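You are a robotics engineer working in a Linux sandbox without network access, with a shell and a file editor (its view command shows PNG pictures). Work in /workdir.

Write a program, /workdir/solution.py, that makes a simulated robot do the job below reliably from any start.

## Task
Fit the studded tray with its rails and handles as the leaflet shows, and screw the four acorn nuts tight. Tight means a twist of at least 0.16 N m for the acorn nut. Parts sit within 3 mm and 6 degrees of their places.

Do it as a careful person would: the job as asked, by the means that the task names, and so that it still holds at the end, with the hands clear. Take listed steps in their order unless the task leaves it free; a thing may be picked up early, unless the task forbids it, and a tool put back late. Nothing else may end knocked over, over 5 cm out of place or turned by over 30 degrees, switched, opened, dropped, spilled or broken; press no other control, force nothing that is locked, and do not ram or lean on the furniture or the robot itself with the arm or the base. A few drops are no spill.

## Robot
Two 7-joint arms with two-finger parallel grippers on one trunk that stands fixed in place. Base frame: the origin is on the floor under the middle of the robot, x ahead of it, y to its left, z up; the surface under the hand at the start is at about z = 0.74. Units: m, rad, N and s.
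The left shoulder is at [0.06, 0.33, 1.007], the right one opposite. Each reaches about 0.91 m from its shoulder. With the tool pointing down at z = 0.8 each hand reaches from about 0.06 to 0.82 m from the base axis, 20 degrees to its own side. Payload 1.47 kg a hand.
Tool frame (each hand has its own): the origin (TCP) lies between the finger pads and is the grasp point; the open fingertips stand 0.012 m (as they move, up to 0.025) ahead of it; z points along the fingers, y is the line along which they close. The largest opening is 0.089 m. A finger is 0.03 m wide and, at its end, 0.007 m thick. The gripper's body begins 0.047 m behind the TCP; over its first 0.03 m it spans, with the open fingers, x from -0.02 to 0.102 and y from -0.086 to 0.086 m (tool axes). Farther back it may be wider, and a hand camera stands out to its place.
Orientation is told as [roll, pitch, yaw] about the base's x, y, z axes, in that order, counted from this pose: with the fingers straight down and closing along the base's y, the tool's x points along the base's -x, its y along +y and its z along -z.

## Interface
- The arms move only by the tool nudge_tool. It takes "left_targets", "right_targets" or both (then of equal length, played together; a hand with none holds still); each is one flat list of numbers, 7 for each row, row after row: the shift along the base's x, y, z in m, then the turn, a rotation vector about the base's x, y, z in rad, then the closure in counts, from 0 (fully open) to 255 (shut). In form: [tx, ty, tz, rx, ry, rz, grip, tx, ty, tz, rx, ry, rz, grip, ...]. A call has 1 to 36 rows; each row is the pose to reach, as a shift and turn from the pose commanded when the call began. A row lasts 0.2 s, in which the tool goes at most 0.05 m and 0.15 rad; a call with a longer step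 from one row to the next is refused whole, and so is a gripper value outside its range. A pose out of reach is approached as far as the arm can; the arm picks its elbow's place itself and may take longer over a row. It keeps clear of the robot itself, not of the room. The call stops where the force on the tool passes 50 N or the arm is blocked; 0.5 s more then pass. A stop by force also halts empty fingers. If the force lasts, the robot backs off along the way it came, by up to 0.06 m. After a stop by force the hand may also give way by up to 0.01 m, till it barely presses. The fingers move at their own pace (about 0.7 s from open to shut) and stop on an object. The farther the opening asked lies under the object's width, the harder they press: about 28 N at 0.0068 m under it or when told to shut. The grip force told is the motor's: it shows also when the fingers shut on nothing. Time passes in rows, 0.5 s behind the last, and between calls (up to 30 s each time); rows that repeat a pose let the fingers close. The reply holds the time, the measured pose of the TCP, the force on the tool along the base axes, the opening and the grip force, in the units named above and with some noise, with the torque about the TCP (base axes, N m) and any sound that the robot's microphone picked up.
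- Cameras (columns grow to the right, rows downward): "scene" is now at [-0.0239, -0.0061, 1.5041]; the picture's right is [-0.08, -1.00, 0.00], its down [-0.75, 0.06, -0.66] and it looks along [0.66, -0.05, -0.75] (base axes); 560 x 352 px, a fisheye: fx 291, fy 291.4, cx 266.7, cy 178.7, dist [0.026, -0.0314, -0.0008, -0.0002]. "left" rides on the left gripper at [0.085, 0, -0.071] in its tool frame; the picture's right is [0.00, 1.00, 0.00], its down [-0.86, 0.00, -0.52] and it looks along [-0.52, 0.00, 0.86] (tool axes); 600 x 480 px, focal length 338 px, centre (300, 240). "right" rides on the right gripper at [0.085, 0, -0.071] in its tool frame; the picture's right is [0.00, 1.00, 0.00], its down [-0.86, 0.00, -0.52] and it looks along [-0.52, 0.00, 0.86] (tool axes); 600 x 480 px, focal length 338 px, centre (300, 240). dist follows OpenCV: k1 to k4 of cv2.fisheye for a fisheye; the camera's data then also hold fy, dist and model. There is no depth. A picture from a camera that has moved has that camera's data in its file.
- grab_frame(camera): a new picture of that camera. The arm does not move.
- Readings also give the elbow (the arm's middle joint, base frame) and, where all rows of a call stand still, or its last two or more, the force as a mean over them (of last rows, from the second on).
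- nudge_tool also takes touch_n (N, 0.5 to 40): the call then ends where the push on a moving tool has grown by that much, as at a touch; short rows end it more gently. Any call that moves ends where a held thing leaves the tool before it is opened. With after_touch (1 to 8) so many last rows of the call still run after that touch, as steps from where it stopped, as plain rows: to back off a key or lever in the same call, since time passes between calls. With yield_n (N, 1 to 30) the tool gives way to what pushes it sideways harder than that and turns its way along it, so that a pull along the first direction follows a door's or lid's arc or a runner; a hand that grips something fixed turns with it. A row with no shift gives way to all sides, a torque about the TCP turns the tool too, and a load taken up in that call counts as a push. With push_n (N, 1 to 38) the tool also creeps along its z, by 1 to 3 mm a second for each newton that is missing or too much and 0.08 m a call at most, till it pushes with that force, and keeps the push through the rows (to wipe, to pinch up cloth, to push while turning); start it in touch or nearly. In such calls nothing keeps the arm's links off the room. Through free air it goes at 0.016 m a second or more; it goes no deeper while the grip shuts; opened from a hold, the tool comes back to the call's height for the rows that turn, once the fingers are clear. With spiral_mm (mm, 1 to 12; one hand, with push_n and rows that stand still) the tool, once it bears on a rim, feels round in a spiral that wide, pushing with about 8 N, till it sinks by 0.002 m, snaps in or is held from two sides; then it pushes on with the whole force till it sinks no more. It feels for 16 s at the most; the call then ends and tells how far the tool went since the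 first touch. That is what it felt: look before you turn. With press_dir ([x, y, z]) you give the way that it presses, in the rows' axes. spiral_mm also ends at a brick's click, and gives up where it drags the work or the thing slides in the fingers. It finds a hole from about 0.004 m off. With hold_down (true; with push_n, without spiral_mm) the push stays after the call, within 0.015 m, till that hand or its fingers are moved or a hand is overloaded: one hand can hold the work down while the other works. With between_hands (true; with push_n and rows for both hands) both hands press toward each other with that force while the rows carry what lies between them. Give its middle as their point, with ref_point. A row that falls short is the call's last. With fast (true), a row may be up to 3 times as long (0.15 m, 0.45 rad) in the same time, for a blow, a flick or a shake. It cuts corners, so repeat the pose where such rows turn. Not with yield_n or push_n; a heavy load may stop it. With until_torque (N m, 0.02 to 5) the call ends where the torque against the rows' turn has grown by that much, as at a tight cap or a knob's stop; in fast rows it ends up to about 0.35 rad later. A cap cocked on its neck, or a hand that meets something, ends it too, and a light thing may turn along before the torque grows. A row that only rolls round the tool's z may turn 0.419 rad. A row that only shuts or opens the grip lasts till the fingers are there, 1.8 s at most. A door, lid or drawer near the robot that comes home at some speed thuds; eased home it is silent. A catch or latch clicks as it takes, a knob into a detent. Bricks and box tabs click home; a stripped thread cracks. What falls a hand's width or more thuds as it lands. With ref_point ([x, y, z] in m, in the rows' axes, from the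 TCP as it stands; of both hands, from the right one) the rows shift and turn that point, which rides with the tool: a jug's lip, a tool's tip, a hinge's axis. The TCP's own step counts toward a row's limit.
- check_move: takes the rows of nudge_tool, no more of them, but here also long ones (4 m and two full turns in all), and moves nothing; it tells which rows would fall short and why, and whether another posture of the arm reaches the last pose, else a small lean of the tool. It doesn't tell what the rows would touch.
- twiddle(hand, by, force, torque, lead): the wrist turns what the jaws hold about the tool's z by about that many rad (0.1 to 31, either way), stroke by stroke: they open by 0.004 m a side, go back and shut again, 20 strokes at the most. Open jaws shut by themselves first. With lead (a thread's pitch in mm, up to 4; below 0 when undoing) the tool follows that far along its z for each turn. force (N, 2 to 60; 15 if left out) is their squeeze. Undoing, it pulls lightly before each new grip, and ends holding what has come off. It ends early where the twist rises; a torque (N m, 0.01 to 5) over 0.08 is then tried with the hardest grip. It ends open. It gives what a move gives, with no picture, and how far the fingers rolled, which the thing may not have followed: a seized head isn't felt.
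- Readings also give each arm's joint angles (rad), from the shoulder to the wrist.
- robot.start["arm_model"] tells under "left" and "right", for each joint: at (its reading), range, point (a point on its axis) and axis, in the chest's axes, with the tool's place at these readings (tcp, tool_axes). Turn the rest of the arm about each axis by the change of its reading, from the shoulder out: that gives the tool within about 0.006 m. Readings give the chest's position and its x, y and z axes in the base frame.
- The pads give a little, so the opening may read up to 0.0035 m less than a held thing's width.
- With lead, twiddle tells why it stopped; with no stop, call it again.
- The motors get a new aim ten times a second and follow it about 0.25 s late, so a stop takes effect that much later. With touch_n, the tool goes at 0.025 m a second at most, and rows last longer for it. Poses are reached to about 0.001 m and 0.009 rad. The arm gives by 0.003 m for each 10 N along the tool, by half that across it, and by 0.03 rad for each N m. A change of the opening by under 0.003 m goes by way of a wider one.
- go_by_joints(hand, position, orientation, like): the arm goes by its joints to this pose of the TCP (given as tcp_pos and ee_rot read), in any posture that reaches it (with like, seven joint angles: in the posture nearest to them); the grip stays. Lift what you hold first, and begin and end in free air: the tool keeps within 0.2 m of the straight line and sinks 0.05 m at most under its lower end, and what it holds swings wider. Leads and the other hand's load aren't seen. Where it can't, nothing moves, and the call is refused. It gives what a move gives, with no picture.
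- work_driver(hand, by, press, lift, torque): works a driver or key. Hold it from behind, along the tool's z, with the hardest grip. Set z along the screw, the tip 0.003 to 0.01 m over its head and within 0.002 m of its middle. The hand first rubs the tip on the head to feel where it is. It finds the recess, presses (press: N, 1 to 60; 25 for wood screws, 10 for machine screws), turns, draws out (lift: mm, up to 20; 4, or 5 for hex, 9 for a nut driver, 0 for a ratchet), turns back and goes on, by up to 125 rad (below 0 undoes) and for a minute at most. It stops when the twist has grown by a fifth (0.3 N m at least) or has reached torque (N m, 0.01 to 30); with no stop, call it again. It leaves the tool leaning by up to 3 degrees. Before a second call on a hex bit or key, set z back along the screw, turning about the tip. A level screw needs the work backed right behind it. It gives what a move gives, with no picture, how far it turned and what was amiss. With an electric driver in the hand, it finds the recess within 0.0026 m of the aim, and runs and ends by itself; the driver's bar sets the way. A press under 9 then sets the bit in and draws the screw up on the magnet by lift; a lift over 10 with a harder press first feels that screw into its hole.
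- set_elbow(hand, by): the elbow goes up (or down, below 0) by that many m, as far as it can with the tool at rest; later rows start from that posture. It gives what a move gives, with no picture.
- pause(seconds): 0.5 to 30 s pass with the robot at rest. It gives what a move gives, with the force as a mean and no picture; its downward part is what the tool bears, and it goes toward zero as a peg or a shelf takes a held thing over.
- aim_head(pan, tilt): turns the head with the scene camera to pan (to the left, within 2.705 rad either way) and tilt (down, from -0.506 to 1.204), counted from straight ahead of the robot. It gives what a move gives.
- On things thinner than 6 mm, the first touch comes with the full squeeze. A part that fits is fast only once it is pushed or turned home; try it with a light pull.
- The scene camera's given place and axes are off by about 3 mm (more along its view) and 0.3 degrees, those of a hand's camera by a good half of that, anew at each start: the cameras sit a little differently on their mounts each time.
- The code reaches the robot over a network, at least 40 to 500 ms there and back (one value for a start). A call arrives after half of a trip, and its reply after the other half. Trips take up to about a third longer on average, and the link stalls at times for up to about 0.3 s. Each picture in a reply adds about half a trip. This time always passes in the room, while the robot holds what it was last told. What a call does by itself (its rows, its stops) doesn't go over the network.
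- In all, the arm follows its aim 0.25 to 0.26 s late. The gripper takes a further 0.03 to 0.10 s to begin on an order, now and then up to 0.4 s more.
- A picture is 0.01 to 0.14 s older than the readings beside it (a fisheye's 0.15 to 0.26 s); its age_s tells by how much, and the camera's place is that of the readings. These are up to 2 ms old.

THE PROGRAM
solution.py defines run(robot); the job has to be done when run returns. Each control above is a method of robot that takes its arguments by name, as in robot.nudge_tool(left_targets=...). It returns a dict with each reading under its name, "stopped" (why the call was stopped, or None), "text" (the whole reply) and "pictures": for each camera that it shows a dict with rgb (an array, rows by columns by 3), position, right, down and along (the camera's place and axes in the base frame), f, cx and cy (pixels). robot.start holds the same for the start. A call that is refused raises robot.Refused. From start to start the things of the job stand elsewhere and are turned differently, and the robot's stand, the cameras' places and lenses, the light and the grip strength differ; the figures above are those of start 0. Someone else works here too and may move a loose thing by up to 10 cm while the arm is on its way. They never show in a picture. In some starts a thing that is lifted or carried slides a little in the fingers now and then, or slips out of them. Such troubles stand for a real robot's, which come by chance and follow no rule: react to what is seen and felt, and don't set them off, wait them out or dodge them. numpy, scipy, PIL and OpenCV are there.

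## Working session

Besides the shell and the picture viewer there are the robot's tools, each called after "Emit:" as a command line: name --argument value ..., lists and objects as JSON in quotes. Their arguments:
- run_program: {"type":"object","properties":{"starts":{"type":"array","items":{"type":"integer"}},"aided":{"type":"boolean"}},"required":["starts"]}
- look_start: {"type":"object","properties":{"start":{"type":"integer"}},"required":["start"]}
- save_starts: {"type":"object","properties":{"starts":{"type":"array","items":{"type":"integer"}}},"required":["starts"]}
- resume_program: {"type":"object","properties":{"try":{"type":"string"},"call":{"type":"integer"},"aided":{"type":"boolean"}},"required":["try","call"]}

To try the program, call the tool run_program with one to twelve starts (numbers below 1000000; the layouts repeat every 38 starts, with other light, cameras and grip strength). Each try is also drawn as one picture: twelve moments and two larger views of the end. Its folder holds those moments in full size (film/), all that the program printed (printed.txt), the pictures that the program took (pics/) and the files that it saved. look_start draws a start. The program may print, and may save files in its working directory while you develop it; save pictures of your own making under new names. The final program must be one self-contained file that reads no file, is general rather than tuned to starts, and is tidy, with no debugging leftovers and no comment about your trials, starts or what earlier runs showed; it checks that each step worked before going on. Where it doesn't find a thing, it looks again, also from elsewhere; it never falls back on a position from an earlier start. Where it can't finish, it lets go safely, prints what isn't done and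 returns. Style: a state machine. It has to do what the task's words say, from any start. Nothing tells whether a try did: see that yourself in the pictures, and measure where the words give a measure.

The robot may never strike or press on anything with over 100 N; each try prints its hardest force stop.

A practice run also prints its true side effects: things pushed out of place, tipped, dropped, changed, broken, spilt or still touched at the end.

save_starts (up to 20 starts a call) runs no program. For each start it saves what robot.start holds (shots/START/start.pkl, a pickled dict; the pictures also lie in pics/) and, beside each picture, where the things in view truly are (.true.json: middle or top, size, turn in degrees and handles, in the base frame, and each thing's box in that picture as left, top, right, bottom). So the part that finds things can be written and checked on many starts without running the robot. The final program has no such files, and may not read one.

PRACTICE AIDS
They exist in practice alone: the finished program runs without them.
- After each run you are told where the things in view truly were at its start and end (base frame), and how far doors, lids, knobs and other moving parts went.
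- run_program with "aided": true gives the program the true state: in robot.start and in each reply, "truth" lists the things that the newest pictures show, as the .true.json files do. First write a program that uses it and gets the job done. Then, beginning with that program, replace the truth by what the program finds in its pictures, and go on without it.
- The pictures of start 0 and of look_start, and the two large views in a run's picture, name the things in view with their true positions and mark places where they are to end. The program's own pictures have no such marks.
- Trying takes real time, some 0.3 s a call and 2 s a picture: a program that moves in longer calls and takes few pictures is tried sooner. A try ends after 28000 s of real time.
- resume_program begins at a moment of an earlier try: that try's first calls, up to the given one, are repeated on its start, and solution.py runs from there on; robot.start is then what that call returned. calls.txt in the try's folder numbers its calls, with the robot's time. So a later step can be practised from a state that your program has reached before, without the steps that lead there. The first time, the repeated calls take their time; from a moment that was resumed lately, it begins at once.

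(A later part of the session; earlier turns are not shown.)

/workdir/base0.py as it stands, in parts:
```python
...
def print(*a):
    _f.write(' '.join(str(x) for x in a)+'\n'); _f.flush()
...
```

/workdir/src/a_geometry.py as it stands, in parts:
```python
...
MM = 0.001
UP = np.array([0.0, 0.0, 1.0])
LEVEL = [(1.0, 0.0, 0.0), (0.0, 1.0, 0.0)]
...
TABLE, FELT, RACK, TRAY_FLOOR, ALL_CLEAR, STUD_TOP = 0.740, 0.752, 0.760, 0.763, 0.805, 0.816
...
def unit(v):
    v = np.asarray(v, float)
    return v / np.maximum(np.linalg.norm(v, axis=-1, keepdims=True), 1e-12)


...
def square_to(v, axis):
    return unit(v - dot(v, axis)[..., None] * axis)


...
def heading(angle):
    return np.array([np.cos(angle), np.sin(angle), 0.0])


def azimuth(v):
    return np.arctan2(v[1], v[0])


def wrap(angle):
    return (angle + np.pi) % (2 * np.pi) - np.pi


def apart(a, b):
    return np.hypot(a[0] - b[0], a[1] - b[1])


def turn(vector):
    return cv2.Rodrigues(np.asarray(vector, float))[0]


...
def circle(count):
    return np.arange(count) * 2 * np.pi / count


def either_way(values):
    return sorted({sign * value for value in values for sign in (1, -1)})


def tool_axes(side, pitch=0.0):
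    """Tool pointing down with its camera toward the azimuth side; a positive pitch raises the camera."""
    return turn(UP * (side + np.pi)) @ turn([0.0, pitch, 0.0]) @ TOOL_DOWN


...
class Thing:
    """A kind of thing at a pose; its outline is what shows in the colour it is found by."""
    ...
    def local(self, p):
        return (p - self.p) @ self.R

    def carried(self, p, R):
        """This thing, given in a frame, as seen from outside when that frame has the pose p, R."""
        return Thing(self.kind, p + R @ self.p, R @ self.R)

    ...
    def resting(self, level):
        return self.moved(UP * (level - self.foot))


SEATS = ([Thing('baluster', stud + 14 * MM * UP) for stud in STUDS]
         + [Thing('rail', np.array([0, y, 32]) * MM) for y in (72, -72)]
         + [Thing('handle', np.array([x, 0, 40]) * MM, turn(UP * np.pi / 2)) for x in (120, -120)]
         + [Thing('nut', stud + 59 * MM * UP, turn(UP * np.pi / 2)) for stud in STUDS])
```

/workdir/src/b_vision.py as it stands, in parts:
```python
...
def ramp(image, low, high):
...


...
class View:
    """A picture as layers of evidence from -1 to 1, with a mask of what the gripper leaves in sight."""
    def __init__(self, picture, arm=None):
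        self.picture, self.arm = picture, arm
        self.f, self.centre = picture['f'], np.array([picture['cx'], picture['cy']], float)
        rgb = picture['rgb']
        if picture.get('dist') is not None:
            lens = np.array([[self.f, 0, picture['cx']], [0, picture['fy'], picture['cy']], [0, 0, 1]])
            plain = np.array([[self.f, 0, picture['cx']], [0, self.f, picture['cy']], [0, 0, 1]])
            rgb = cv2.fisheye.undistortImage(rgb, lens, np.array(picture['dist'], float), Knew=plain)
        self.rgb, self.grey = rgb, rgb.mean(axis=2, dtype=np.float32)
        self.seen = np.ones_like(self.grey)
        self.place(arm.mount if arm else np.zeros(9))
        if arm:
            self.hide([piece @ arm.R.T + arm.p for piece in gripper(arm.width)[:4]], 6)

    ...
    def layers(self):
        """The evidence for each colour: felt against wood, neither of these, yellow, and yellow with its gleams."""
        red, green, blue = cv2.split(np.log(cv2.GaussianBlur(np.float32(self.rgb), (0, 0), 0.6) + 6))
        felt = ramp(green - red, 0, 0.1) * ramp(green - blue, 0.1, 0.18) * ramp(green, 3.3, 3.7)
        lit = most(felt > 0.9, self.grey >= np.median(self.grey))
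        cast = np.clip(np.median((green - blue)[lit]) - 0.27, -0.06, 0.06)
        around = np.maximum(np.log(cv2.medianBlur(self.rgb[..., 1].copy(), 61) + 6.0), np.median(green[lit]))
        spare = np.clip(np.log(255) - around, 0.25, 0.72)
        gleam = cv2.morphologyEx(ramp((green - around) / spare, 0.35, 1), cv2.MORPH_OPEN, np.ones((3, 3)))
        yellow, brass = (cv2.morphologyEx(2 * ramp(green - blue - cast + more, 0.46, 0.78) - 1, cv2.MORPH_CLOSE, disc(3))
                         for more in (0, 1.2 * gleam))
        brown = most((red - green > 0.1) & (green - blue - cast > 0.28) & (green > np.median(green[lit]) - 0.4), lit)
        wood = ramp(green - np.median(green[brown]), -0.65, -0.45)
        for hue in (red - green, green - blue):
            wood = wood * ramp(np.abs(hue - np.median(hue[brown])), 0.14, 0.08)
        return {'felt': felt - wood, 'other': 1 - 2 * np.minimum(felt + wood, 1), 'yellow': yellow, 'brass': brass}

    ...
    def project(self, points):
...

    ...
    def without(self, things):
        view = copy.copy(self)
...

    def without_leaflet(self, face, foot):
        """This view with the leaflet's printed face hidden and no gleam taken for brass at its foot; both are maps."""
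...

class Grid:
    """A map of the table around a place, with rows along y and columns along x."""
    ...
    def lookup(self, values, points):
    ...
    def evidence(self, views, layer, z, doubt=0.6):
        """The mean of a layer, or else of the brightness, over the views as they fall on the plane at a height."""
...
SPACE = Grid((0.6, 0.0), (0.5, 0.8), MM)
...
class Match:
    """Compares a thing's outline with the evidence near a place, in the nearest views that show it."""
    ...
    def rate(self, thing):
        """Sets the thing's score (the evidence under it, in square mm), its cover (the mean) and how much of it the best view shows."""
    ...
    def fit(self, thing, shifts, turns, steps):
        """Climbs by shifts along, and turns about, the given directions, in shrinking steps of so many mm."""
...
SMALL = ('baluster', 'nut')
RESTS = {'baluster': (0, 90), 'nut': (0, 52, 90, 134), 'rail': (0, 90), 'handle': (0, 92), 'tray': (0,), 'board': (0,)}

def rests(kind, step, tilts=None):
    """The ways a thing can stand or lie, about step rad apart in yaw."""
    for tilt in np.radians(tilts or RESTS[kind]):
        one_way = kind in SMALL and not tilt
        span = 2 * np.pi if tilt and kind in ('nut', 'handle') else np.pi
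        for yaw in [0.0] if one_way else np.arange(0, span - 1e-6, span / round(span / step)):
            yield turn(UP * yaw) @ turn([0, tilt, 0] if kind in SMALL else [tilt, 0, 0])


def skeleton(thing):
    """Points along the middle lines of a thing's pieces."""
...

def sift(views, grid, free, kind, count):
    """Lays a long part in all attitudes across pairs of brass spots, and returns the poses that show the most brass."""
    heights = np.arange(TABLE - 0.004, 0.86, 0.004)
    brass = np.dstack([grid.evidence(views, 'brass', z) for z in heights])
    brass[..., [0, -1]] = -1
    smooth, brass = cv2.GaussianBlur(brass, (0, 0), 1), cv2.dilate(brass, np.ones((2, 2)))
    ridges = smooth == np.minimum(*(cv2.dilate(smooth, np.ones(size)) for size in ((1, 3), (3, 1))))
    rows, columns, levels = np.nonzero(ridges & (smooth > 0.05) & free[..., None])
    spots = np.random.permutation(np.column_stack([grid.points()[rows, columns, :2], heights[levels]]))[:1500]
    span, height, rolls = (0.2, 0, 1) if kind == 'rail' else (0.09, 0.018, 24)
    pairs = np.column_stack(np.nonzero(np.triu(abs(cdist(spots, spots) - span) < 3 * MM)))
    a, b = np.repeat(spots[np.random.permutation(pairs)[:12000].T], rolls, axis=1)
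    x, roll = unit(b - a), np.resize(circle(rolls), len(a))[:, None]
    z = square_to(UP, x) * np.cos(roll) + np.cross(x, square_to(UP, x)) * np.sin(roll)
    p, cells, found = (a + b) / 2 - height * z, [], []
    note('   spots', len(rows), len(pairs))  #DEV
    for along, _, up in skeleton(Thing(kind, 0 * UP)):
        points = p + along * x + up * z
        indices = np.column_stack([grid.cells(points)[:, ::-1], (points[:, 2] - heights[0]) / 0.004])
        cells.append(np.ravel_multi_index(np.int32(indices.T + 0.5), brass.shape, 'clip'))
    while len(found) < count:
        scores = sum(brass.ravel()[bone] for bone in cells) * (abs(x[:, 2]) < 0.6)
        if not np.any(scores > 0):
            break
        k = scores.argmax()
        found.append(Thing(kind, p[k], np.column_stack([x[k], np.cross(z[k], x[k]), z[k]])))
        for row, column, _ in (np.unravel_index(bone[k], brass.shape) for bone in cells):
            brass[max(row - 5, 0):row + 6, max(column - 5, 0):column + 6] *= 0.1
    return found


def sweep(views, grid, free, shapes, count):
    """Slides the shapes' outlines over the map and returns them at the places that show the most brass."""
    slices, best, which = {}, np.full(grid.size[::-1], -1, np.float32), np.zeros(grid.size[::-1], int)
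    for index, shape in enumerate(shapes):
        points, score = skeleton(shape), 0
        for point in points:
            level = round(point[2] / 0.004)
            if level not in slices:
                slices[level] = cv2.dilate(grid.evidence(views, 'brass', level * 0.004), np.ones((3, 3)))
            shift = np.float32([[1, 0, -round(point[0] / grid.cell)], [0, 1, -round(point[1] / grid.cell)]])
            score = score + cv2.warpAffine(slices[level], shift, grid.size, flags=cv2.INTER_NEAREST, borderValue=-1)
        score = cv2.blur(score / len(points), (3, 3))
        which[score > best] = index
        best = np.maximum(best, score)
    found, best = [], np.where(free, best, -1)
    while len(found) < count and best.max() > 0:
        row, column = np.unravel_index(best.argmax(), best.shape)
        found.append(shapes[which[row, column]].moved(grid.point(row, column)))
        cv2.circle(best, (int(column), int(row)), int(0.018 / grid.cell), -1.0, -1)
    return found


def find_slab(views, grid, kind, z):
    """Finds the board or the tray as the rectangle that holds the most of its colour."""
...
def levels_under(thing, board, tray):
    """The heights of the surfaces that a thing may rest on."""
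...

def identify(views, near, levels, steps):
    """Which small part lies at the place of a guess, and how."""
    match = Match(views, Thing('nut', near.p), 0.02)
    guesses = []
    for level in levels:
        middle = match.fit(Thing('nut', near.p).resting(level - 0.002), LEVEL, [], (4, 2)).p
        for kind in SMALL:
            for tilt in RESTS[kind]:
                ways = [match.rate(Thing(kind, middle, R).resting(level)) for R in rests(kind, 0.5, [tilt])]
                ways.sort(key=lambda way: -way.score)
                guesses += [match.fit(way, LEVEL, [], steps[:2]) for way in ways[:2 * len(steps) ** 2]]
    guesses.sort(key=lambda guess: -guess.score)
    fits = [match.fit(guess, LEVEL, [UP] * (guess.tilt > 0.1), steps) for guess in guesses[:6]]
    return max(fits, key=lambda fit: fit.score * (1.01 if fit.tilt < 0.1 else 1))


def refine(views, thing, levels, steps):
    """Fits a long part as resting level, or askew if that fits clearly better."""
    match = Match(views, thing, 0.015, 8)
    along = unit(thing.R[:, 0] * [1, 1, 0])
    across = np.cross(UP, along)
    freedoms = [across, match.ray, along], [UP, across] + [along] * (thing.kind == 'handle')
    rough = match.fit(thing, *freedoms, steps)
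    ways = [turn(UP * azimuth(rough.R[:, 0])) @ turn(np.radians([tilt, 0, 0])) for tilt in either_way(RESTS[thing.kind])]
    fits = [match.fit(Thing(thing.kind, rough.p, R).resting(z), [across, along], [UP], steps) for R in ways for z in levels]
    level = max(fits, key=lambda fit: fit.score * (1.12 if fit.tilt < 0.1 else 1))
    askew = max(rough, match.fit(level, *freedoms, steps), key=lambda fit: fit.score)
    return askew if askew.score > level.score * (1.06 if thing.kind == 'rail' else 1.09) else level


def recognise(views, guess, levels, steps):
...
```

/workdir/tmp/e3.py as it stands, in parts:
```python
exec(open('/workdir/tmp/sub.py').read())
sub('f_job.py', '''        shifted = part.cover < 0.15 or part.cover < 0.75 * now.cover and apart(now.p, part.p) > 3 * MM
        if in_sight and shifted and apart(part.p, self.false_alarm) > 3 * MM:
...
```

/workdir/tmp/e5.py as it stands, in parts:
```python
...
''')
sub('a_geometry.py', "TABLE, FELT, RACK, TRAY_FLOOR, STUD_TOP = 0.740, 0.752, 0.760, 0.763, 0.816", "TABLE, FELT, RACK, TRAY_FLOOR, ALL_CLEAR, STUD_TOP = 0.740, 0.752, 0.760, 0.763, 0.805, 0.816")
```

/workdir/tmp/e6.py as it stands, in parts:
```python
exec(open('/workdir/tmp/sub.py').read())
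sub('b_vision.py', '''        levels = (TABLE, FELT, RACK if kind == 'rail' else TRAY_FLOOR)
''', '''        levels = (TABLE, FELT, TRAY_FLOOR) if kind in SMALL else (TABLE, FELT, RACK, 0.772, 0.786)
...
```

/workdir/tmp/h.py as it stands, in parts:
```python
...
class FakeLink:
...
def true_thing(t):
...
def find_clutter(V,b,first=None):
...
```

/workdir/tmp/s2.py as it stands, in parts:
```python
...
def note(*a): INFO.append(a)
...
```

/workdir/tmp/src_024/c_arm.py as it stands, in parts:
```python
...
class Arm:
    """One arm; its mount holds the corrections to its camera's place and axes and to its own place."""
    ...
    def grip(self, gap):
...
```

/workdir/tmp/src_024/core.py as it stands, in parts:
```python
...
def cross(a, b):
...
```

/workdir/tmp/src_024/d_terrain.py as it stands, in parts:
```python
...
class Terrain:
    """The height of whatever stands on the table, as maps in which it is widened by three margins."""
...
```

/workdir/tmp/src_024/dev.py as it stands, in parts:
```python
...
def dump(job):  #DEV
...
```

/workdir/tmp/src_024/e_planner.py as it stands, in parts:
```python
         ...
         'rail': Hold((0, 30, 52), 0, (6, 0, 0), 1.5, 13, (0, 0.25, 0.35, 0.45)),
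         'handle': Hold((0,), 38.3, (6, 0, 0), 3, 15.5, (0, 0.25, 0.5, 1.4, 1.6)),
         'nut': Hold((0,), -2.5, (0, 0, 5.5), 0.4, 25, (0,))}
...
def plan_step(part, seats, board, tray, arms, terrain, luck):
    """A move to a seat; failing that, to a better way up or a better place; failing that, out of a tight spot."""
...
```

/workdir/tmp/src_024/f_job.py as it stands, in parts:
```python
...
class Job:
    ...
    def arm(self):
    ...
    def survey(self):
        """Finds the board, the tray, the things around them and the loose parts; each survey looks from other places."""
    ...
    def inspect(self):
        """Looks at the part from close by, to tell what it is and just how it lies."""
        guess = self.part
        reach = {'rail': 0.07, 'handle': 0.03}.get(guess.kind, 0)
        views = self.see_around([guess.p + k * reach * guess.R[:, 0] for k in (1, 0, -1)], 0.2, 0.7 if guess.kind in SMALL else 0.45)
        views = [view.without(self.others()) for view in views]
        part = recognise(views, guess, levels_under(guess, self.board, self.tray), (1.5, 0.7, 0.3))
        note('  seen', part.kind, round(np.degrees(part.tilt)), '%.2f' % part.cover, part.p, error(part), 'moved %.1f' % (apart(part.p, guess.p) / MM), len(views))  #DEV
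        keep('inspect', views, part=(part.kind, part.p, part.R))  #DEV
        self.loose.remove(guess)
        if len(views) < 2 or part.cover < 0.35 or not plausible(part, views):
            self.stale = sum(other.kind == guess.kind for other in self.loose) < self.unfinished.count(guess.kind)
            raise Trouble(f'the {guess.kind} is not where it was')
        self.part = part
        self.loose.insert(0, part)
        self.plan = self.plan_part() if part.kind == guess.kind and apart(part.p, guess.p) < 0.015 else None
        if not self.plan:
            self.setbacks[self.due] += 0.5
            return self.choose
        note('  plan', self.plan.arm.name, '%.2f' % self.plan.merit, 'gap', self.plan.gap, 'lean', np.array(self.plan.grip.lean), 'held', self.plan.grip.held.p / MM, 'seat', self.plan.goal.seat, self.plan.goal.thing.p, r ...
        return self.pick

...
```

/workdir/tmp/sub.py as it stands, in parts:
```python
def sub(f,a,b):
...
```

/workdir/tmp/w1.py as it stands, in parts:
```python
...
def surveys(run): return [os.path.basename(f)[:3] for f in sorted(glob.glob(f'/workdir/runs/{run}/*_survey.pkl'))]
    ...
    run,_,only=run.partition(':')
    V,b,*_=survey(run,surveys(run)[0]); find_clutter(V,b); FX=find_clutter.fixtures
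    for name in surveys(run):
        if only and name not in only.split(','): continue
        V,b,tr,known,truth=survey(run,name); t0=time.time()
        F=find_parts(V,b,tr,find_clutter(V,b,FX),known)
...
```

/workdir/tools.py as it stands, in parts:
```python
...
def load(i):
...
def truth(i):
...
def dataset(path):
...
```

View /workdir/tmp/v.png

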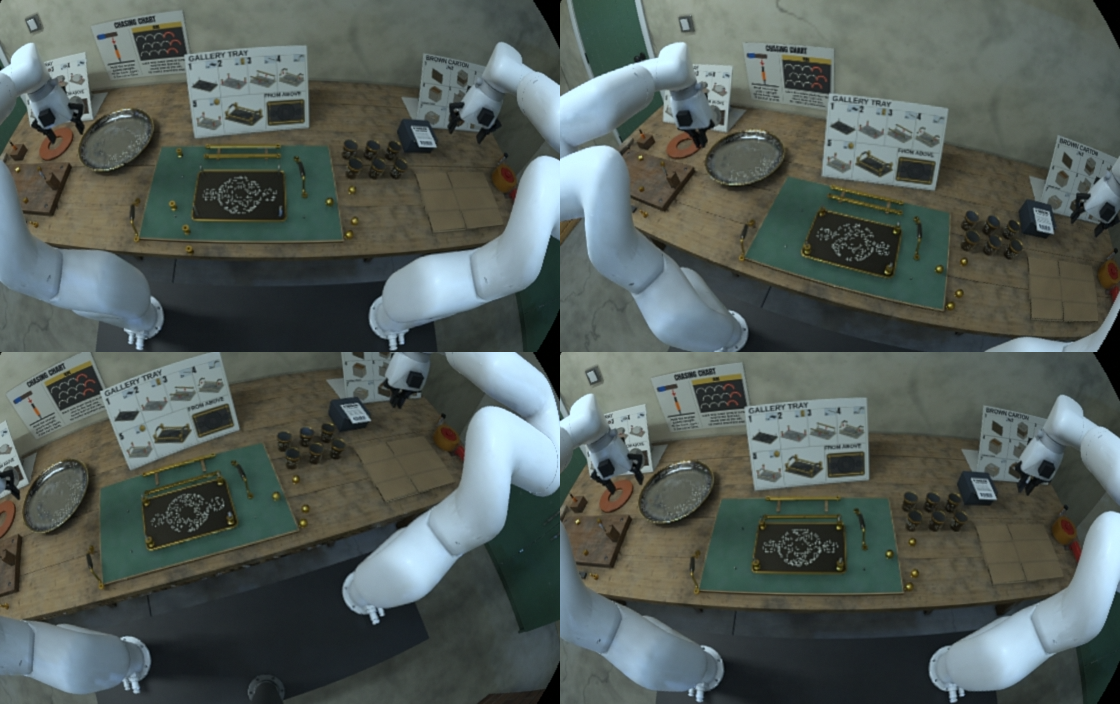

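```bash
cd /workdir; ls shots | sort -n | tr '\n' ' '; cat tools.py | head -40
```

```text
0 1 2 3 4 5 6 7 8 9 10 11 12 13 14 15 16 17 18 19 20 21 22 23 24 25 26 27 28 29 30 31 32 33 34 35 36 37 import pickle, json, numpy as np, cv2
from PIL import Image
def load(i):
    return pickle.load(open(f'/workdir/shots/{i}/start.pkl','rb'))
def truth(i):
    out=[]
    for c in ['scene','left','right']:
        for t in json.load(open(f'/workdir/shots/{i}/pics/000_{c}.true.json'))['things']:
            if not any(t['name']==o['name'] and t['centre']==o['centre'] for o in out): out.append(t)
    return out
def pk(p): return pickle.load(open(p,'rb'))
def sheet(ims,out,cols=3,scale=1):
    h=max(i.shape[0] for i in ims); w=max(i.shape[1] for i in ims)
    rows=-(-len(ims)//cols)
    S=np.zeros((rows*h,cols*w,3),np.uint8)
    for k,i in enumerate(ims):
        if i.ndim==2: i=np.dstack([i]*3)
        S[k//cols*h:k//cols*h+i.shape[0],k%cols*w:k%cols*w+i.shape[1]]=i
    if scale!=1: S=cv2.resize(S,None,fx=scale,fy=scale,interpolation=cv2.INTER_CUBIC if scale>1 else cv2.INTER_AREA)
    Image.fromarray(S).save(out)
def proj(pic,P):
    d=np.asarray(P,float)-pic['position']
    z=d@pic['along']
    return np.stack([pic['cx']+pic['f']*(d@pic['right'])/z, pic['cy']+pic['f']*(d@pic['down'])/z],-1)
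def crop(pic,P,half=60,sc=5,flip=True,marks=()):
    u,v=proj(pic,P)
    M=np.array([[sc,0,(half-u)*sc],[0,sc,(half-v)*sc]],float)
    im=cv2.warpAffine(pic['rgb'],M,(2*half*sc,2*half*sc),flags=cv2.INTER_CUBIC)
    for m in marks:
        q=proj(pic,m); cv2.circle(im,(int((q[0]-u+half)*sc),int((q[1]-v+half)*sc)),2,(255,0,255),-1)
    return np.ascontiguousarray(im[::-1,::-1]) if flip else im
def dataset(path):
    D=pk(path)
    for d in D: d['pic']['rgb']=cv2.imdecode(d['pic']['rgb'],1)
    return D
```

Emit:
save_starts --starts '[9001,9002,9003,9004,9005,9006,9007,9008,9009,9010,9011,9012,9013,9014,9015,9016,9017,9018,9019,9020]'

```text
shots/9001: start.pkl, pics/000_scene.true.json, pics/000_right.true.json, pics/000_left.true.json
shots/9002: start.pkl, pics/000_scene.true.json, pics/000_right.true.json, pics/000_left.true.json
shots/9003: start.pkl, pics/000_scene.true.json, pics/000_right.true.json, pics/000_left.true.json
shots/9004: start.pkl, pics/000_scene.true.json, pics/000_right.true.json, pics/000_left.true.json
shots/9005: start.pkl, pics/000_scene.true.json, pics/000_right.true.json, pics/000_left.true.json
shots/9006: start.pkl, pics/000_scene.true.json, pics/000_right.true.json, pics/000_left.true.json
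shots/9007: start.pkl, pics/000_scene.true.json, pics/000_right.true.json, pics/000_left.true.json
shots/9008: start.pkl, pics/000_scene.true.json, pics/000_right.true.json, pics/000_left.true.json
shots/9009: start.pkl, pics/000_scene.true.json, pics/000_right.true.json, pics/000_left.true.json
shots/9010: start.pkl, pics/000_scene.true.json, pics/000_right.true.json, pics/000_left.true.json
shots/9011: start.pkl, pics/000_scene.true.json, pics/000_right.true.json, pics/000_left.true.json
shots/9012: start.pkl, pics/000_scene.true.json, pics/000_right.true.json, pics/000_left.true.json
shots/9013: start.pkl, pics/000_scene.true.json, pics/000_right.true.json, pics/000_left.true.json
shots/9014: start.pkl, pics/000_scene.true.json, pics/000_right.true.json, pics/000_left.true.json
shots/9015: start.pkl, pics/000_scene.true.json, pics/000_right.true.json, pics/000_left.true.json
shots/9016: start.pkl, pics/000_scene.true.json, pics/000_right.true.json, pics/000_left.true.json
shots/9017: start.pkl, pics/000_scene.true.json, pics/000_right.true.json, pics/000_left.true.json
shots/9018: start.pkl, pics/000_scene.true.json, pics/000_right.true.json, pics/000_left.true.json
shots/9019: start.pkl, pics/000_scene.true.json, pics/000_right.true.json, pics/000_left.true.json
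shots/9020: start.pkl, pics/000_scene.true.json, pics/000_right.true.json, pics/000_left.true.json
```

Emit:
save_starts --starts '[9021,9022,9023,9024,9025,9026,9027,9028,9029,9030,9031,9032,9033,9034,9035,9036,9037,9038,9039,9040]'

```text
shots/9021: start.pkl, pics/000_scene.true.json, pics/000_right.true.json, pics/000_left.true.json
shots/9022: start.pkl, pics/000_scene.true.json, pics/000_right.true.json, pics/000_left.true.json
shots/9023: start.pkl, pics/000_scene.true.json, pics/000_right.true.json, pics/000_left.true.json
shots/9024: start.pkl, pics/000_scene.true.json, pics/000_right.true.json, pics/000_left.true.json
shots/9025: start.pkl, pics/000_scene.true.json, pics/000_right.true.json, pics/000_left.true.json
shots/9026: start.pkl, pics/000_scene.true.json, pics/000_right.true.json, pics/000_left.true.json
shots/9027: start.pkl, pics/000_scene.true.json, pics/000_right.true.json, pics/000_left.true.json
shots/9028: start.pkl, pics/000_scene.true.json, pics/000_right.true.json, pics/000_left.true.json
shots/9029: start.pkl, pics/000_scene.true.json, pics/000_right.true.json, pics/000_left.true.json
shots/9030: start.pkl, pics/000_scene.true.json, pics/000_right.true.json, pics/000_left.true.json
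shots/9031: start.pkl, pics/000_scene.true.json, pics/000_right.true.json, pics/000_left.true.json
shots/9032: start.pkl, pics/000_scene.true.json, pics/000_right.true.json, pics/000_left.true.json
shots/9033: start.pkl, pics/000_scene.true.json, pics/000_right.true.json, pics/000_left.true.json
shots/9034: start.pkl, pics/000_scene.true.json, pics/000_right.true.json, pics/000_left.true.json
shots/9035: start.pkl, pics/000_scene.true.json, pics/000_right.true.json, pics/000_left.true.json
shots/9036: start.pkl, pics/000_scene.true.json, pics/000_right.true.json, pics/000_left.true.json
shots/9037: start.pkl, pics/000_scene.true.json, pics/000_right.true.json, pics/000_left.true.json
shots/9038: start.pkl, pics/000_scene.true.json, pics/000_right.true.json, pics/000_left.true.json
shots/9039: start.pkl, pics/000_scene.true.json, pics/000_right.true.json, pics/000_left.true.json
shots/9040: start.pkl, pics/000_scene.true.json, pics/000_right.true.json, pics/000_left.true.json
```

```bash
cd /workdir; export OMP_NUM_THREADS=1; cat > tmp/s4.py <<'E'
exec(open('/workdir/tmp/h.py').read())
import os
rows=[]
for i in sorted(map(int,os.listdir('/workdir/shots'))):
    st=load(i); T=truth(i); B=[t for t in T if t['name']=='green work board']
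    b=true_thing(B[0]) if B else Thing('board',np.mean([t['centre'] for t in T if t['name']=='side rail'],0)*[1,1,0]+[-0.14,0,FELT])
    pts=np.array([[x,y,0] for x in np.linspace(-.15,.15,25) for y in list(np.linspace(-.28,-.17,10))+list(np.linspace(.17,.28,10))])@turn(UP*(0 if not B else azimuth(b.R[:,0]))).T+b.p
    row=[i]
    for c in ('scene','left','right'):
        v=View(st['pictures'][c]); L=np.log(cv2.GaussianBlur(np.float32(v.rgb),(0,0),0.6)+6); px=np.int32(v.project(pts)); ok=(px>=0).all(1)&(px<v.grey.shape[::-1]).all(1)
        q=L[px[ok,1],px[ok,0]]; q=q[q[:,1]-q[:,0]>0.08] if len(q) else q
        row+=list(np.median([q[:,1]-q[:,0],q[:,1]-q[:,2],q[:,1]],axis=1)) if len(q)>30 else [np.nan]*3
        if c=='scene':
            f=find_slab([v],Grid((0.6,0),(0.45,0.7),5*MM),'board',FELT); res=[f.cover,apart(f.p,b.p)*1000]
    rows.append(row+res)
R=np.array(rows); np.save('/workdir/tmp/hues.npy',R)
for k,n in enumerate(['scene g-r','scene g-b','scene g','left g-r','left g-b','left g','right g-r','right g-b','right g','cover','err']):
    x=np.sort(R[:,k+1][~np.isnan(R[:,k+1])]); print('%-10s'%n,len(x),np.round(x[:5],2),'median %.2f'%np.median(x),np.round(x[-4:],2))
print(np.round(R[np.argsort(R[:,10])[:6]],2))
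E
python tmp/s4.py
```

```text
scene g-r  78 [0.13 0.14 0.14 0.15 0.16] median 0.21 [0.27 0.28 0.29 0.4 ]
scene g-b  78 [0.11 0.18 0.19 0.19 0.2 ] median 0.26 [0.32 0.33 0.34 0.35]
scene g    78 [3.96 4.25 4.32 4.32 4.34] median 4.50 [4.74 4.76 4.76 4.77]
left g-r   78 [0.13 0.14 0.16 0.16 0.16] median 0.21 [0.27 0.27 0.28 0.29]
left g-b   78 [0.18 0.19 0.19 0.2  0.21] median 0.26 [0.32 0.32 0.34 0.36]
left g     78 [4.58 4.63 4.65 4.68 4.68] median 4.84 [5.03 5.05 5.06 5.06]
right g-r  78 [0.15 0.15 0.15 0.15 0.16] median 0.21 [0.29 0.29 0.3  0.3 ]
right g-b  78 [0.18 0.19 0.2  0.2  0.2 ] median 0.27 [0.33 0.34 0.34 0.37]
right g    78 [4.56 4.56 4.57 4.57 4.67] median 4.89 [5.03 5.04 5.04 5.05]
cover      78 [0.22 0.45 0.48 0.48 0.49] median 0.58 [0.63 0.63 0.63 0.66]
err        78 [1.41 1.41 2.   2.24 2.24] median 5.61 [12.08 12.21 12.65 13.  ]
[[  35.      0.4     0.11    4.44    0.24    0.21    4.82    0.28    0.2     4.72    0.22    3.61]
 [  22.      0.19    0.31    4.47    0.2     0.31    4.75    0.18    0.3     4.97    0.45    7.21]
 [  19.      0.17    0.29    4.5     0.2     0.25    4.82    0.18    0.28    4.77    0.48    5.83]
 [   6.      0.2     0.25    4.57    0.17    0.28    4.91    0.21    0.26    4.88    0.48    3.16]
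 [  20.      0.18    0.27    4.61    0.18    0.25    4.97    0.18    0.27    4.96    0.49    4.12]
 [9020.      0.23    0.23    4.76    0.26    0.23    4.87    0.2     0.27    4.84    0.49    3.61]]
```

```bash
cd /workdir; export OMP_NUM_THREADS=1; python - <<'E'
exec(open('/workdir/tmp/sub.py').read())
sub('b_vision.py','''            rgb = cv2.fisheye.undistortImage(rgb, lens, np.array(picture['dist'], float), Knew=plain)
''','''            white = np.percentile(rgb, 97, axis=(0, 1))
            rgb = np.uint8(np.minimum(rgb * (white[1] / white), 255))
            rgb = cv2.fisheye.undistortImage(rgb, lens, np.array(picture['dist'], float), Knew=plain)
''')
E
python tmp/s4.py | grep -v -e ^left -e ^right
```

```text
scene g-r  78 [0.14 0.15 0.18 0.18 0.19] median 0.23 [0.25 0.26 0.26 0.27]
scene g-b  78 [0.19 0.19 0.2  0.21 0.21] median 0.24 [0.29 0.29 0.29 0.3 ]
scene g    78 [3.96 4.25 4.32 4.32 4.34] median 4.49 [4.74 4.76 4.76 4.77]
cover      78 [0.47 0.49 0.5  0.5  0.51] median 0.59 [0.63 0.64 0.65 0.65]
err        78 [1.   1.41 2.   2.   2.24] median 5.74 [12.08 12.21 12.65 13.  ]
[[  22.      0.22    0.24    4.47    0.2     0.31    4.75    0.18    0.3     4.97    0.47    5.83]
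 [9020.      0.23    0.23    4.76    0.26    0.23    4.87    0.2     0.27    4.84    0.49    3.61]
 [   6.      0.22    0.23    4.57    0.17    0.28    4.91    0.21    0.26    4.88    0.5     4.47]
 [9039.      0.23    0.23    4.57    0.23    0.24    4.86    0.24    0.2     4.99    0.5     5.39]
 [  14.      0.22    0.26    4.57    0.21    0.25    4.93    0.19    0.3     4.94    0.51    8.49]
 [9001.      0.14    0.29    4.72    0.18    0.29    4.84    0.17    0.29    4.94    0.51   10.05]]
```

```bash
cd /workdir; export OMP_NUM_THREADS=1; python - <<'E'
exec(open('/workdir/tmp/sub.py').read())
sub('b_vision.py','''            white = np.percentile(rgb, 97, axis=(0, 1))
            rgb = np.uint8(np.minimum(rgb * (white[1] / white), 255))
''','')
sub('b_vision.py','''        felt = ramp(green - red, 0, 0.1)''','''        greens = (2 * green - red - blue > 0.35) & (abs(red - blue) < 0.5) & (green > 3.7)
        warmth = np.median((red - blue)[greens]) - 0.05 if np.count_nonzero(greens) > 3000 else 0
        tint = float(warmth - np.clip(warmth, -0.12, 0.12)) / 2
        red, blue = red - tint, blue + tint
        felt = ramp(green - red, 0, 0.1)''')
E
python tmp/s4.py | grep -e ^cover -e ^err
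cat > tmp/s5.py <<'E'
exec(open('/workdir/tmp/w1.py').read().split("if __name__")[0])
for run in open('/workdir/tmp/allruns.txt').read().split():
    out=[]
    for f in sorted(glob.glob(f'/workdir/runs/{run}/0[0-2]*.pkl'))[:12]:
        for d in dataset(f):
            red, green, blue = cv2.split(np.log(cv2.GaussianBlur(np.float32(d['pic']['rgb']), (0, 0), 0.6) + 6))
            greens = (2 * green - red - blue > 0.35) & (abs(red - blue) < 0.5) & (green > 3.7)
            if greens.sum()>3000: out.append(np.median((red-blue)[greens])-0.05)
    if out and max(abs(np.array(out)))>0.14: print(run,len(out),np.round(np.percentile(out,[0,10,50,90,100]),2))
E
python tmp/s5.py
```

```text
cover      78 [0.45 0.48 0.48 0.49 0.49] median 0.58 [0.63 0.63 0.64 0.66]
err        78 [1.41 1.41 2.   2.24 2.24] median 5.83 [12.08 12.21 12.65 13.  ]
021_start70 33 [0.04 0.05 0.12 0.14 0.16]
022_start70 33 [0.04 0.04 0.12 0.14 0.16]
023_start25 31 [-0.18 -0.18 -0.17 -0.13 -0.12]
```

```bash
cd /workdir; export OMP_NUM_THREADS=1; python - <<'E'
import re
s=open('/workdir/src/b_vision.py').read()
a=s.index('def sift('); b=s.index('def sweep(')
s=s[:a]+'''def sift(views, grid, free, kind, count):
    """Lays a long part in all attitudes across pairs of brass spots, and returns the poses that show the most brass."""
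    heights, places, brass, spots = np.arange(TABLE, 0.86, 0.004), grid.points(), [], []
    for z in heights:
        layer = grid.evidence(views, 'brass', z, 1.5)
        smooth = cv2.GaussianBlur(layer, (0, 0), 1)
        ridges = smooth == np.minimum(*(cv2.dilate(smooth, np.ones(size)) for size in ((1, 3), (3, 1))))
        spots.append(places[ridges & (smooth > 0.05) & free] + z * UP)
        brass.append(cv2.dilate(layer, np.ones((2, 2))))
    brass, spots = np.pad(brass, 1, constant_values=-1), np.random.permutation(np.vstack(spots))[:1500]
    span, height, rolls = (0.2, 0, 1) if kind == 'rail' else (0.09, 0.018, 24)
    pairs = np.argwhere(np.triu(abs(cdist(spots, spots) - span) < 3 * MM))
    a, b = np.repeat(spots[np.random.permutation(pairs)[:8000].T], rolls, axis=1)
    R = attitude(unit(b - a), np.resize(circle(rolls), len(a))[:, None])
    p, cells, found = (a + b) / 2 - height * R[..., 2], [], []
    note('   spots', len(spots), len(pairs))  #DEV
    for bone in skeleton(Thing(kind, 0 * UP)):
        points = p + R @ bone
        indices = np.vstack([(points[:, 2] - TABLE) / 0.004, grid.cells(points).T[::-1]])
        cells.append(np.ravel_multi_index(np.int32(indices + 1.5), brass.shape, 'clip'))
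    while len(found) < count:
        scores = sum(brass.ravel()[bone] for bone in cells) * (abs(R[:, 2, 0]) < 0.6)
        if not np.any(scores > 0):
            break
        k = scores.argmax()
        found.append(Thing(kind, p[k].copy(), R[k].copy()))
        for _, row, column in (np.unravel_index(bone[k], brass.shape) for bone in cells):
            brass[:, max(row - 5, 0):row + 6, max(column - 5, 0):column + 6] *= 0.1
    return found


'''+s[b:]
a=s.index('def refine(')
s=s[:a]+'''def refine(views, guess, board, tray, steps):
    """Fits a long part as resting level, or askew if that fits clearly better; an askew rail is taken to lie flat."""
    kind, along = guess.kind, unit(guess.R[:, 0] * [1, 1, 0])
    across, match = np.cross(UP, along), Match(views, guess, 0.03, 8)
    freedoms = [across, match.ray, along], [UP, across] + [along] * (kind == 'handle')
    rough = match.fit(guess, *freedoms, steps[:-1])
    match = Match(views, rough, 0.015, 8)
    ways = [attitude(heading(azimuth(rough.R[:, 0])), np.radians(tilt)) for tilt in either_way(RESTS[kind])]
    fits = [match.fit(Thing(kind, rough.p, R).resting(z), [across, along], [UP], steps)
            for R in ways for z in levels_under(rough, board, tray)]
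    level = max(fits, key=lambda fit: fit.score * (1.12 if fit.tilt < 0.1 else 1))
    starts = [Thing(kind, start.p, attitude(start.R[:, 0], 0) if kind == 'rail' else start.R) for start in (rough, level)]
    askew = max((match.fit(start, *freedoms, steps) for start in starts), key=lambda fit: fit.score)
    return askew if askew.score > level.score * (1.06 if kind == 'rail' else 1.09) else level


def plausible(thing, views):
    if thing.kind in SMALL:
        return thing.cover > 0.2 and thing.in_sight > 0.62
    if thing.kind == 'rail':
        return thing.cover > 0.25 and thing.score > 300 * len(views)
    barrel = Thing('barrel', thing.p, thing.R)
    return thing.cover > 0.12 and thing.score > 80 * len(views) and Match(views, barrel, 0.01).rate(barrel).cover > 0.25


def find_parts(views, board, tray, clutter, known):
    """The loose parts in the views, each sought in what the others leave unexplained: the long ones, then twice the small ones."""
    grid = Grid(board.p + [0.02, 0, 0], (0.28, 0.52), 2 * MM)
    free = (SPACE.lookup(clutter, grid.points()) < FELT) & (board.local(grid.points())[..., 0] > -0.24)
    face, foot = (cv2.dilate(np.uint8(clutter > 0.83), np.ones((81, reach))) for reach in (45, 91))
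    found, views = [], [view.without(known + [Thing('lip', tray.p, tray.R)]).without_leaflet(face, foot) for view in views]
    for kind in ('rail', 'handle'):
        missing = 2 - sum(thing.kind == kind for thing in known)
        guesses = sift(views, grid, free, kind, missing + 2) if missing else []
        for thing in sorted((refine(views, guess, board, tray, (3, 1.5, 0.7)) for guess in guesses), key=lambda fit: -fit.score):
            if missing and plausible(Match(views, thing, 0.015, 8).rate(thing), views):
                found, views, missing = found + [thing], [view.without([thing]) for view in views], missing - 1
    shapes = [Thing('baluster', 0 * UP, R).resting(z) for R in rests('baluster', 1.6) for z in (TABLE, FELT, TRAY_FLOOR)]
    for count in (20, 6):
        guesses = [Match(views, guess, 0.01).fit(guess, LEVEL, [UP], (2, 1)) for guess in sweep(views, grid, free, shapes, count)]
        for guess in sorted(guesses, key=lambda guess: -guess.cover):
            if Match(views, guess, 0.01).rate(guess).cover > -0.2 and guess.in_sight > 0.4:
                thing = identify(views, guess, board, tray, (1.5,))
                if plausible(thing, views):
                    found, views = found + [thing], [view.without([thing]) for view in views]
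    return found
'''
open('/workdir/src/b_vision.py','w').write(s)
exec(open('/workdir/tmp/sub.py').read())
sub('b_vision.py','def identify(views, near, levels, steps):','def identify(views, near, board, tray, steps):')
sub('b_vision.py','''    for level in levels:
        middle =''','''    for level in levels_under(near, board, tray):
        middle =''')
sub('b_vision.py','def rests(kind, step, tilts=None):','def rests(kind, step, tilts=None):')
sub('f_job.py','part = recognise(views, guess, levels_under(guess, self.board, self.tray), (1.5, 0.7, 0.3))','part = (identify if guess.kind in SMALL else refine)(views, guess, self.board, self.tray, (1.5, 0.7, 0.3))')
sub('a_geometry.py','''def tool_axes(''','''def attitude(x, roll):
    """Axes with the given x axis, rolled about it from upright."""
    z = square_to(UP, x)
    z = z * np.cos(roll) + np.cross(x, z) * np.sin(roll)
    return np.stack([x, np.cross(z, x), z], axis=-1)


def tool_axes(''')
E
grep -n "rests(" src/*.py | cut -c1-140
python - <<'E'
s=open('/workdir/tmp/w1.py').read()
s=s.replace("        if only and name not in only.split(','): continue\n","        if only and name not in only.split(','): continue\n")
s=s.replace("    V,b,*_=survey(run,surveys(run)[0]);","    if not surveys(run): continue\n    V,b,*_=survey(run,surveys(run)[0]);")
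s=s.replace("exec(open('/workdir/tmp/h.py').read())","exec(open('/workdir/tmp/h.py').read())\ndef note(*a): pass")
open('/workdir/tmp/w1.py','w').write(s)
E
(/usr/bin/time -v python tmp/w1.py 021_start44:001,002 023_start44:001,002,025 021_start74:018 021_start58:020,036 024_start27:038 2>&1 | grep -e _start -e Maximum -e Error -e line > tmp/o1.txt & python tmp/w1.py 024_start29:067,068 024_start33:056 024_start37:062,063,064 024_start52:065 024_start58:036 024_start44:024 024_start28:027 > tmp/o2.txt 2>&1; wait); cat tmp/o1.txt tmp/o2.txt | cut -c1-250
```

```text
src/b_vision.py:189:def rests(kind, step, tilts=None):
src/b_vision.py:260:    for R in rests(kind, 0.06):
src/b_vision.py:403:                ways = [match.rate(Thing(kind, middle, R).resting(level)) for R in rests(kind, 0.5, [tilt])]
src/b_vision.py:448:    shapes = [Thing('baluster', 0 * UP, R).resting(z) for R in rests('baluster', 1.6) for z in (TABLE, FELT, TRAY_FLOOR)
bash: line 367: /usr/bin/time: No such file or directory
024_start29 067 13s n=5 min sight 0.96 WRONG nut t134 c0.63 for acorn nut t0
024_start29 068 13s n=5 min sight 0.58 
024_start33 056 21s n=5 min sight 0.56 
024_start37 062 19s n=6 min sight 0.56 WRONG handle t127 c0.47 for arched handle t117 | EXTRA baluster c0.27 s1.00 (0.772 0.304)
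024_start37 063 18s n=5 min sight 0.51 
024_start37 064 23s n=5 min sight 0.61 
024_start52 065 19s n=5 min sight 1.00 
024_start58 036 23s n=8 min sight 1.00 
024_start44 024 27s n=8 min sight 1.00 WRONG nut t90 c0.84 for acorn nut t135
024_start28 027 25s n=7 min sight 1.00 MISSED side rail [0.583, -0.019, 0.763] t33
```

```bash
cd /workdir; export OMP_NUM_THREADS=1; python - <<'E' > tmp/jobs.txt
import glob,os
for r in open('/workdir/tmp/allruns.txt').read().split():
    if r=='023_start58': continue
    S=[os.path.basename(f)[:3] for f in sorted(glob.glob(f'/workdir/runs/{r}/*_survey.pkl'))]
    if r=='023_start44': S=S[:4]
    if r=='024_start28': S=S[:5]
    if r=='024_start35': S=S[::2]
    if S: print(r+':'+','.join(S))
E
cat tmp/jobs.txt | tr ',' '\n' | wc -l; (xargs -a tmp/jobs.txt -P2 -n1 python tmp/w1.py > tmp/all1.txt 2>&1 &) ; sleep 1; cat tmp/t8.py | head -40
```

```text
262
exec(open('/workdir/tmp/h.py').read())
L=FakeLink(); arms=[Arm(L,'left'),Arm(L,'right')]
def real_world(st):
    import os
    f=f'/workdir/tmp/world{st}.pkl'
    if not os.path.exists(f):
        D,S,b,tr=quick(st); H=find_clutter(S,b); P=find_parts(S,b,tr,H,[])
        pickle.dump(([(t.kind,t.p,t.R) for t in [b,tr]+P],np.float16(H-TABLE)),open(f,'wb'))
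    T,H=pk(f); T=[Thing(*t) for t in T]; return T[0],T[1],T[2:],np.float32(H)+np.float32(TABLE)
for i in eval(sys.argv[1]):
    b,tr,parts,H=(real_world if len(sys.argv)>2 else true_world)(i); done=[]; out=[]; t0=time.time()
    for kind in ('baluster','rail','handle','nut'):
        todo=sorted([p for p in parts if p.kind==kind],key=lambda p:(-round(p.tilt),p.p[0] if kind=='rail' else 0))
        for part in todo:
            parts.remove(part); s='%s%d'%(kind[0],np.degrees(part.tilt))
            for step in range(5):
                ter=Terrain(H,[b,tr]+parts+[SEATS[k].carried(tr.p,tr.R) for k in done])
                seats=[k for k,x in enumerate(SEATS) if x.kind==kind and k not in done]
                pl=plan_step(part,seats,b,tr,arms,ter,0.01)
                if pl is None: s+=' FAIL'; done.append(seats[0]); break
                roll=pl.grip.lean[1]
                s+=':%s'%pl.arm.name[0]+('p%.2f'%pl.grip.lean[0] if abs(pl.grip.lean[0])>0.01 else '')+('r%.1f'%roll if abs(roll)>0.01 else '')+('!' if pl.gap<pl.grip.width+0.007 else '')+('T' if abs(pl.grip.width-HOLDS[kind].width*MM)>1e-4 else '')
                if pl.goal.seat is not None:
                    done.append(pl.goal.seat); s+='^'*int(pl.goal.merit<0); break
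                t=pl.goal.thing; s+='>%d'%round(np.degrees(t.tilt))
                if t.tilt>0.5:
                    a=t.R[:,2]; part=t if kind not in SMALL else Thing(kind,t.p,turn(UP*azimuth(a))@turn([0,t.tilt,0]))
                else: part=Thing(kind,t.p,np.eye(3) if kind in SMALL else turn(UP*azimuth(t.R[:,0]))).resting(FELT)
            else: s+=' LOOP'; done.append(seats[0])
            if len(s)>4 and not(kind=='baluster' and part.tilt<0.1 and '>' not in s and '!' not in s): out.append(s)
    print(i,'%.0fs'%(time.time()-t0),'  '.join(out),flush=True)
```

```bash
cd /workdir; export OMP_NUM_THREADS=1; python - <<'E'
exec(open('/workdir/tmp/sub.py').read())
sub('e_planner.py',"15.5, (0, 0.25, 0.5, 1.4, 1.6)),","15.5, (0, 0.25, 0.5, 0.8, 1.1, 1.4, 1.6, 1.9, 2.2, 2.5, 2.8, 3.05)),")
E
cat > tmp/s6.py <<'E'
# find parts in a saved survey and plan for the long ones that are due
exec(open('/workdir/tmp/w1.py').read().split("if __name__")[0])
L=FakeLink(); arms=[Arm(L,'left'),Arm(L,'right')]
import os
for spec in sys.argv[1:]:
    run,name,kind=spec.split(':'); f=f'/workdir/tmp/found_{run}_{name}.pkl'
    if not os.path.exists(f):
        V,b,*_=survey(run,'001'); find_clutter(V,b); FX=find_clutter.fixtures
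        V,b,tr,known,truth=survey(run,name); H=find_clutter(V,b,FX); F=find_parts(V,b,tr,H,known)
        pickle.dump(([(t.kind,t.p,t.R) for t in [b,tr]+F],[(t.kind,t.p,t.R) for t in known],np.float16(H-TABLE)),open(f,'wb'))
    T,K,H=pk(f); H=np.float32(H)+np.float32(TABLE); b,tr,*F=[Thing(*t) for t in T]; known=[Thing(*t) for t in K]
    seats=[k for k,x in enumerate(SEATS) if x.kind==kind and not any(t.kind==kind and np.linalg.norm(t.p-x.carried(tr.p,tr.R).p)<0.002 for t in known)]
    for part in [t for t in F if t.kind==kind]:
        t0=time.time(); ter=Terrain(H,[b,tr]+[t for t in F if t is not part]+known); pl=plan_step(part,seats,b,tr,arms,ter,0.01)
        print(spec,part.p,'tilt %.0f'%np.degrees(part.tilt),'%.0fs'%(time.time()-t0),pl and (pl.arm.name,'%.2f'%pl.merit,'gap %.1f'%(pl.gap*1000),np.array(pl.grip.lean),pl.grip.held.p*1000,pl.goal.seat,pl.goal.thing.p,round(np.degrees(pl.goal.thing.tilt))),flush=True)
E
python tmp/s6.py 024_start29:067:handle 024_start33:056:handle 024_start37:063:handle 024_start52:065:handle 024_start58:036:rail 024_start44:024:rail 024_start28:022:rail 2>&1 | cut -c1-220
cat > tmp/s7.py <<'E'
exec(open('/workdir/tmp/w1.py').read().split("if __name__")[0])
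for run,name in [('024_start28','0%d'%k) for k in (27,28,29,30,31,32)]:
    V,b,tr,known,truth=survey(run,name); t=true_thing([t for t in truth if t['name']=='studded tray'][0])
    s=find_slab(V,Grid(b.p,(0.24,0.4),4*MM),'tray',TRAY_FLOOR); print(name,(s.p-t.p)*1000,np.degrees(wrap(2*(azimuth(s.R[:,0])-azimuth(t.R[:,0])))/2))
E
python tmp/s7.py; cat runs/02[34]*/log.txt | grep 'tray 3 3' | awk '{print $7}' | sort -n | tail -8 | tr '\n' ' '
```

```text
024_start29:067:handle [0.4895 0.0822 0.8058] tilt 156 6s None
024_start33:056:handle [0.5886 0.0508 0.8035] tilt 0 2s ('left', '2.64', 'gap 23.5', array([0., 0.]), array([ 0. ,  0. , 55.3]), 7, array([0.592 , 0.0274, 0.803 ]), 0)
024_start37:063:handle [0.351  0.0076 0.7897] tilt 119 3s ('left', '2.41', 'gap 23.5', array([ 0. , -1.4]), array([ 0.    , 37.7427, 26.5097]), None, array([0.5105, 0.1747, 0.757 ]), 7)
024_start52:065:handle [0.644  0.0084 0.7892] tilt 112 2s ('left', '3.72', 'gap 23.5', array([-0.2,  1.9]), array([ -2.4599, -36.2433,   4.8648]), None, array([0.5562, 0.1553, 0.7816]), 112)
024_start58:036:rail [0.742  0.0993 0.7612] tilt 4 5s None
024_start58:036:rail [0.5346 0.1077 0.7647] tilt 10 0s ('left', '1.61', 'gap 21.0', array([-0.2,  0. ]), array([29.402 ,  0.    , 14.0399]), 4, array([0.5649, 0.0237, 0.795 ]), 0)
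024_start44:024:rail [0.6547 0.1315 0.7695] tilt 6 0s ('left', '2.24', 'gap 21.0', array([0., 0.]), array([ 4.,  0., 20.]), 5, array([0.5891, 0.0963, 0.795 ]), 0)
024_start44:024:rail [0.6421 0.0828 0.767 ] tilt 0 0s ('left', '1.17', 'gap 21.0', array([0., 0.]), array([-30.,   0.,  23.]), 5, array([0.5891, 0.0963, 0.795 ]), 0)
024_start28:022:rail [ 0.6766 -0.0184  0.764 ] tilt 0 1s ('left', '2.11', 'gap 21.0', array([0.4, 0. ]), array([ 0.,  0., 20.]), 5, array([ 0.5566, -0.0184,  0.795 ]), 0)
024_start28:022:rail [ 0.5909 -0.0178  0.756 ] tilt 0 4s None
027 [-7.  2.  0.] 0.0
028 [19.   0.5  0. ] -2.0742583816756865
029 [24.   1.5  0. ] -0.518564595418909
030 [26.   1.5  0. ] 0.0
031 [12.   4.5  0. ] -2.0742583816756865
032 [-3.   4.5  0. ] 1.5556937862567777
9.54 9.85 10.02 10.39 10.59 10.72 11.18 11.47 
```

```bash
cd /workdir; cat runs/02[0-4]*/log.txt | awk '/^  seen/{k=$2} /^  plan/{s=$0; sub(/.*held \[/,"",s); sub(/\].*/,"",s); split(s,a," "); x=a[1]; if(x<0)x=-x} /^  held/ && k=="rail"{s=$0; t=s; sub(/.*\), /,"",t); sub(/\).*/,"",t); sub(/.*\) 0\.0[0-9]* \[/,"",s); sub(/\].*/,"",s); split(s,f," "); b=int(x/10)*10; n[b]++; fz[b]+=f[3]; tt[b]=tt[b]" "(t>90?180-t:t)} END{for(b in n) print b, n[b], fz[b]/n[b], substr(tt[b],1,80)}' | sort -n; cat tmp/all1.txt | wc -l
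```

```text
0 63 -1.3254  0 0 0 0 0 0 0 0 0 0 0 0 0 0 0 1 1 0 0 1 0 0 0 0 0 0 0 0 1 0 0 0 0 0 0 0 0 0 0 0
10 2 -1.45  0 0
20 1 -0.7  0
30 6 -1.13333  0 0 179 1 0 180
25
```

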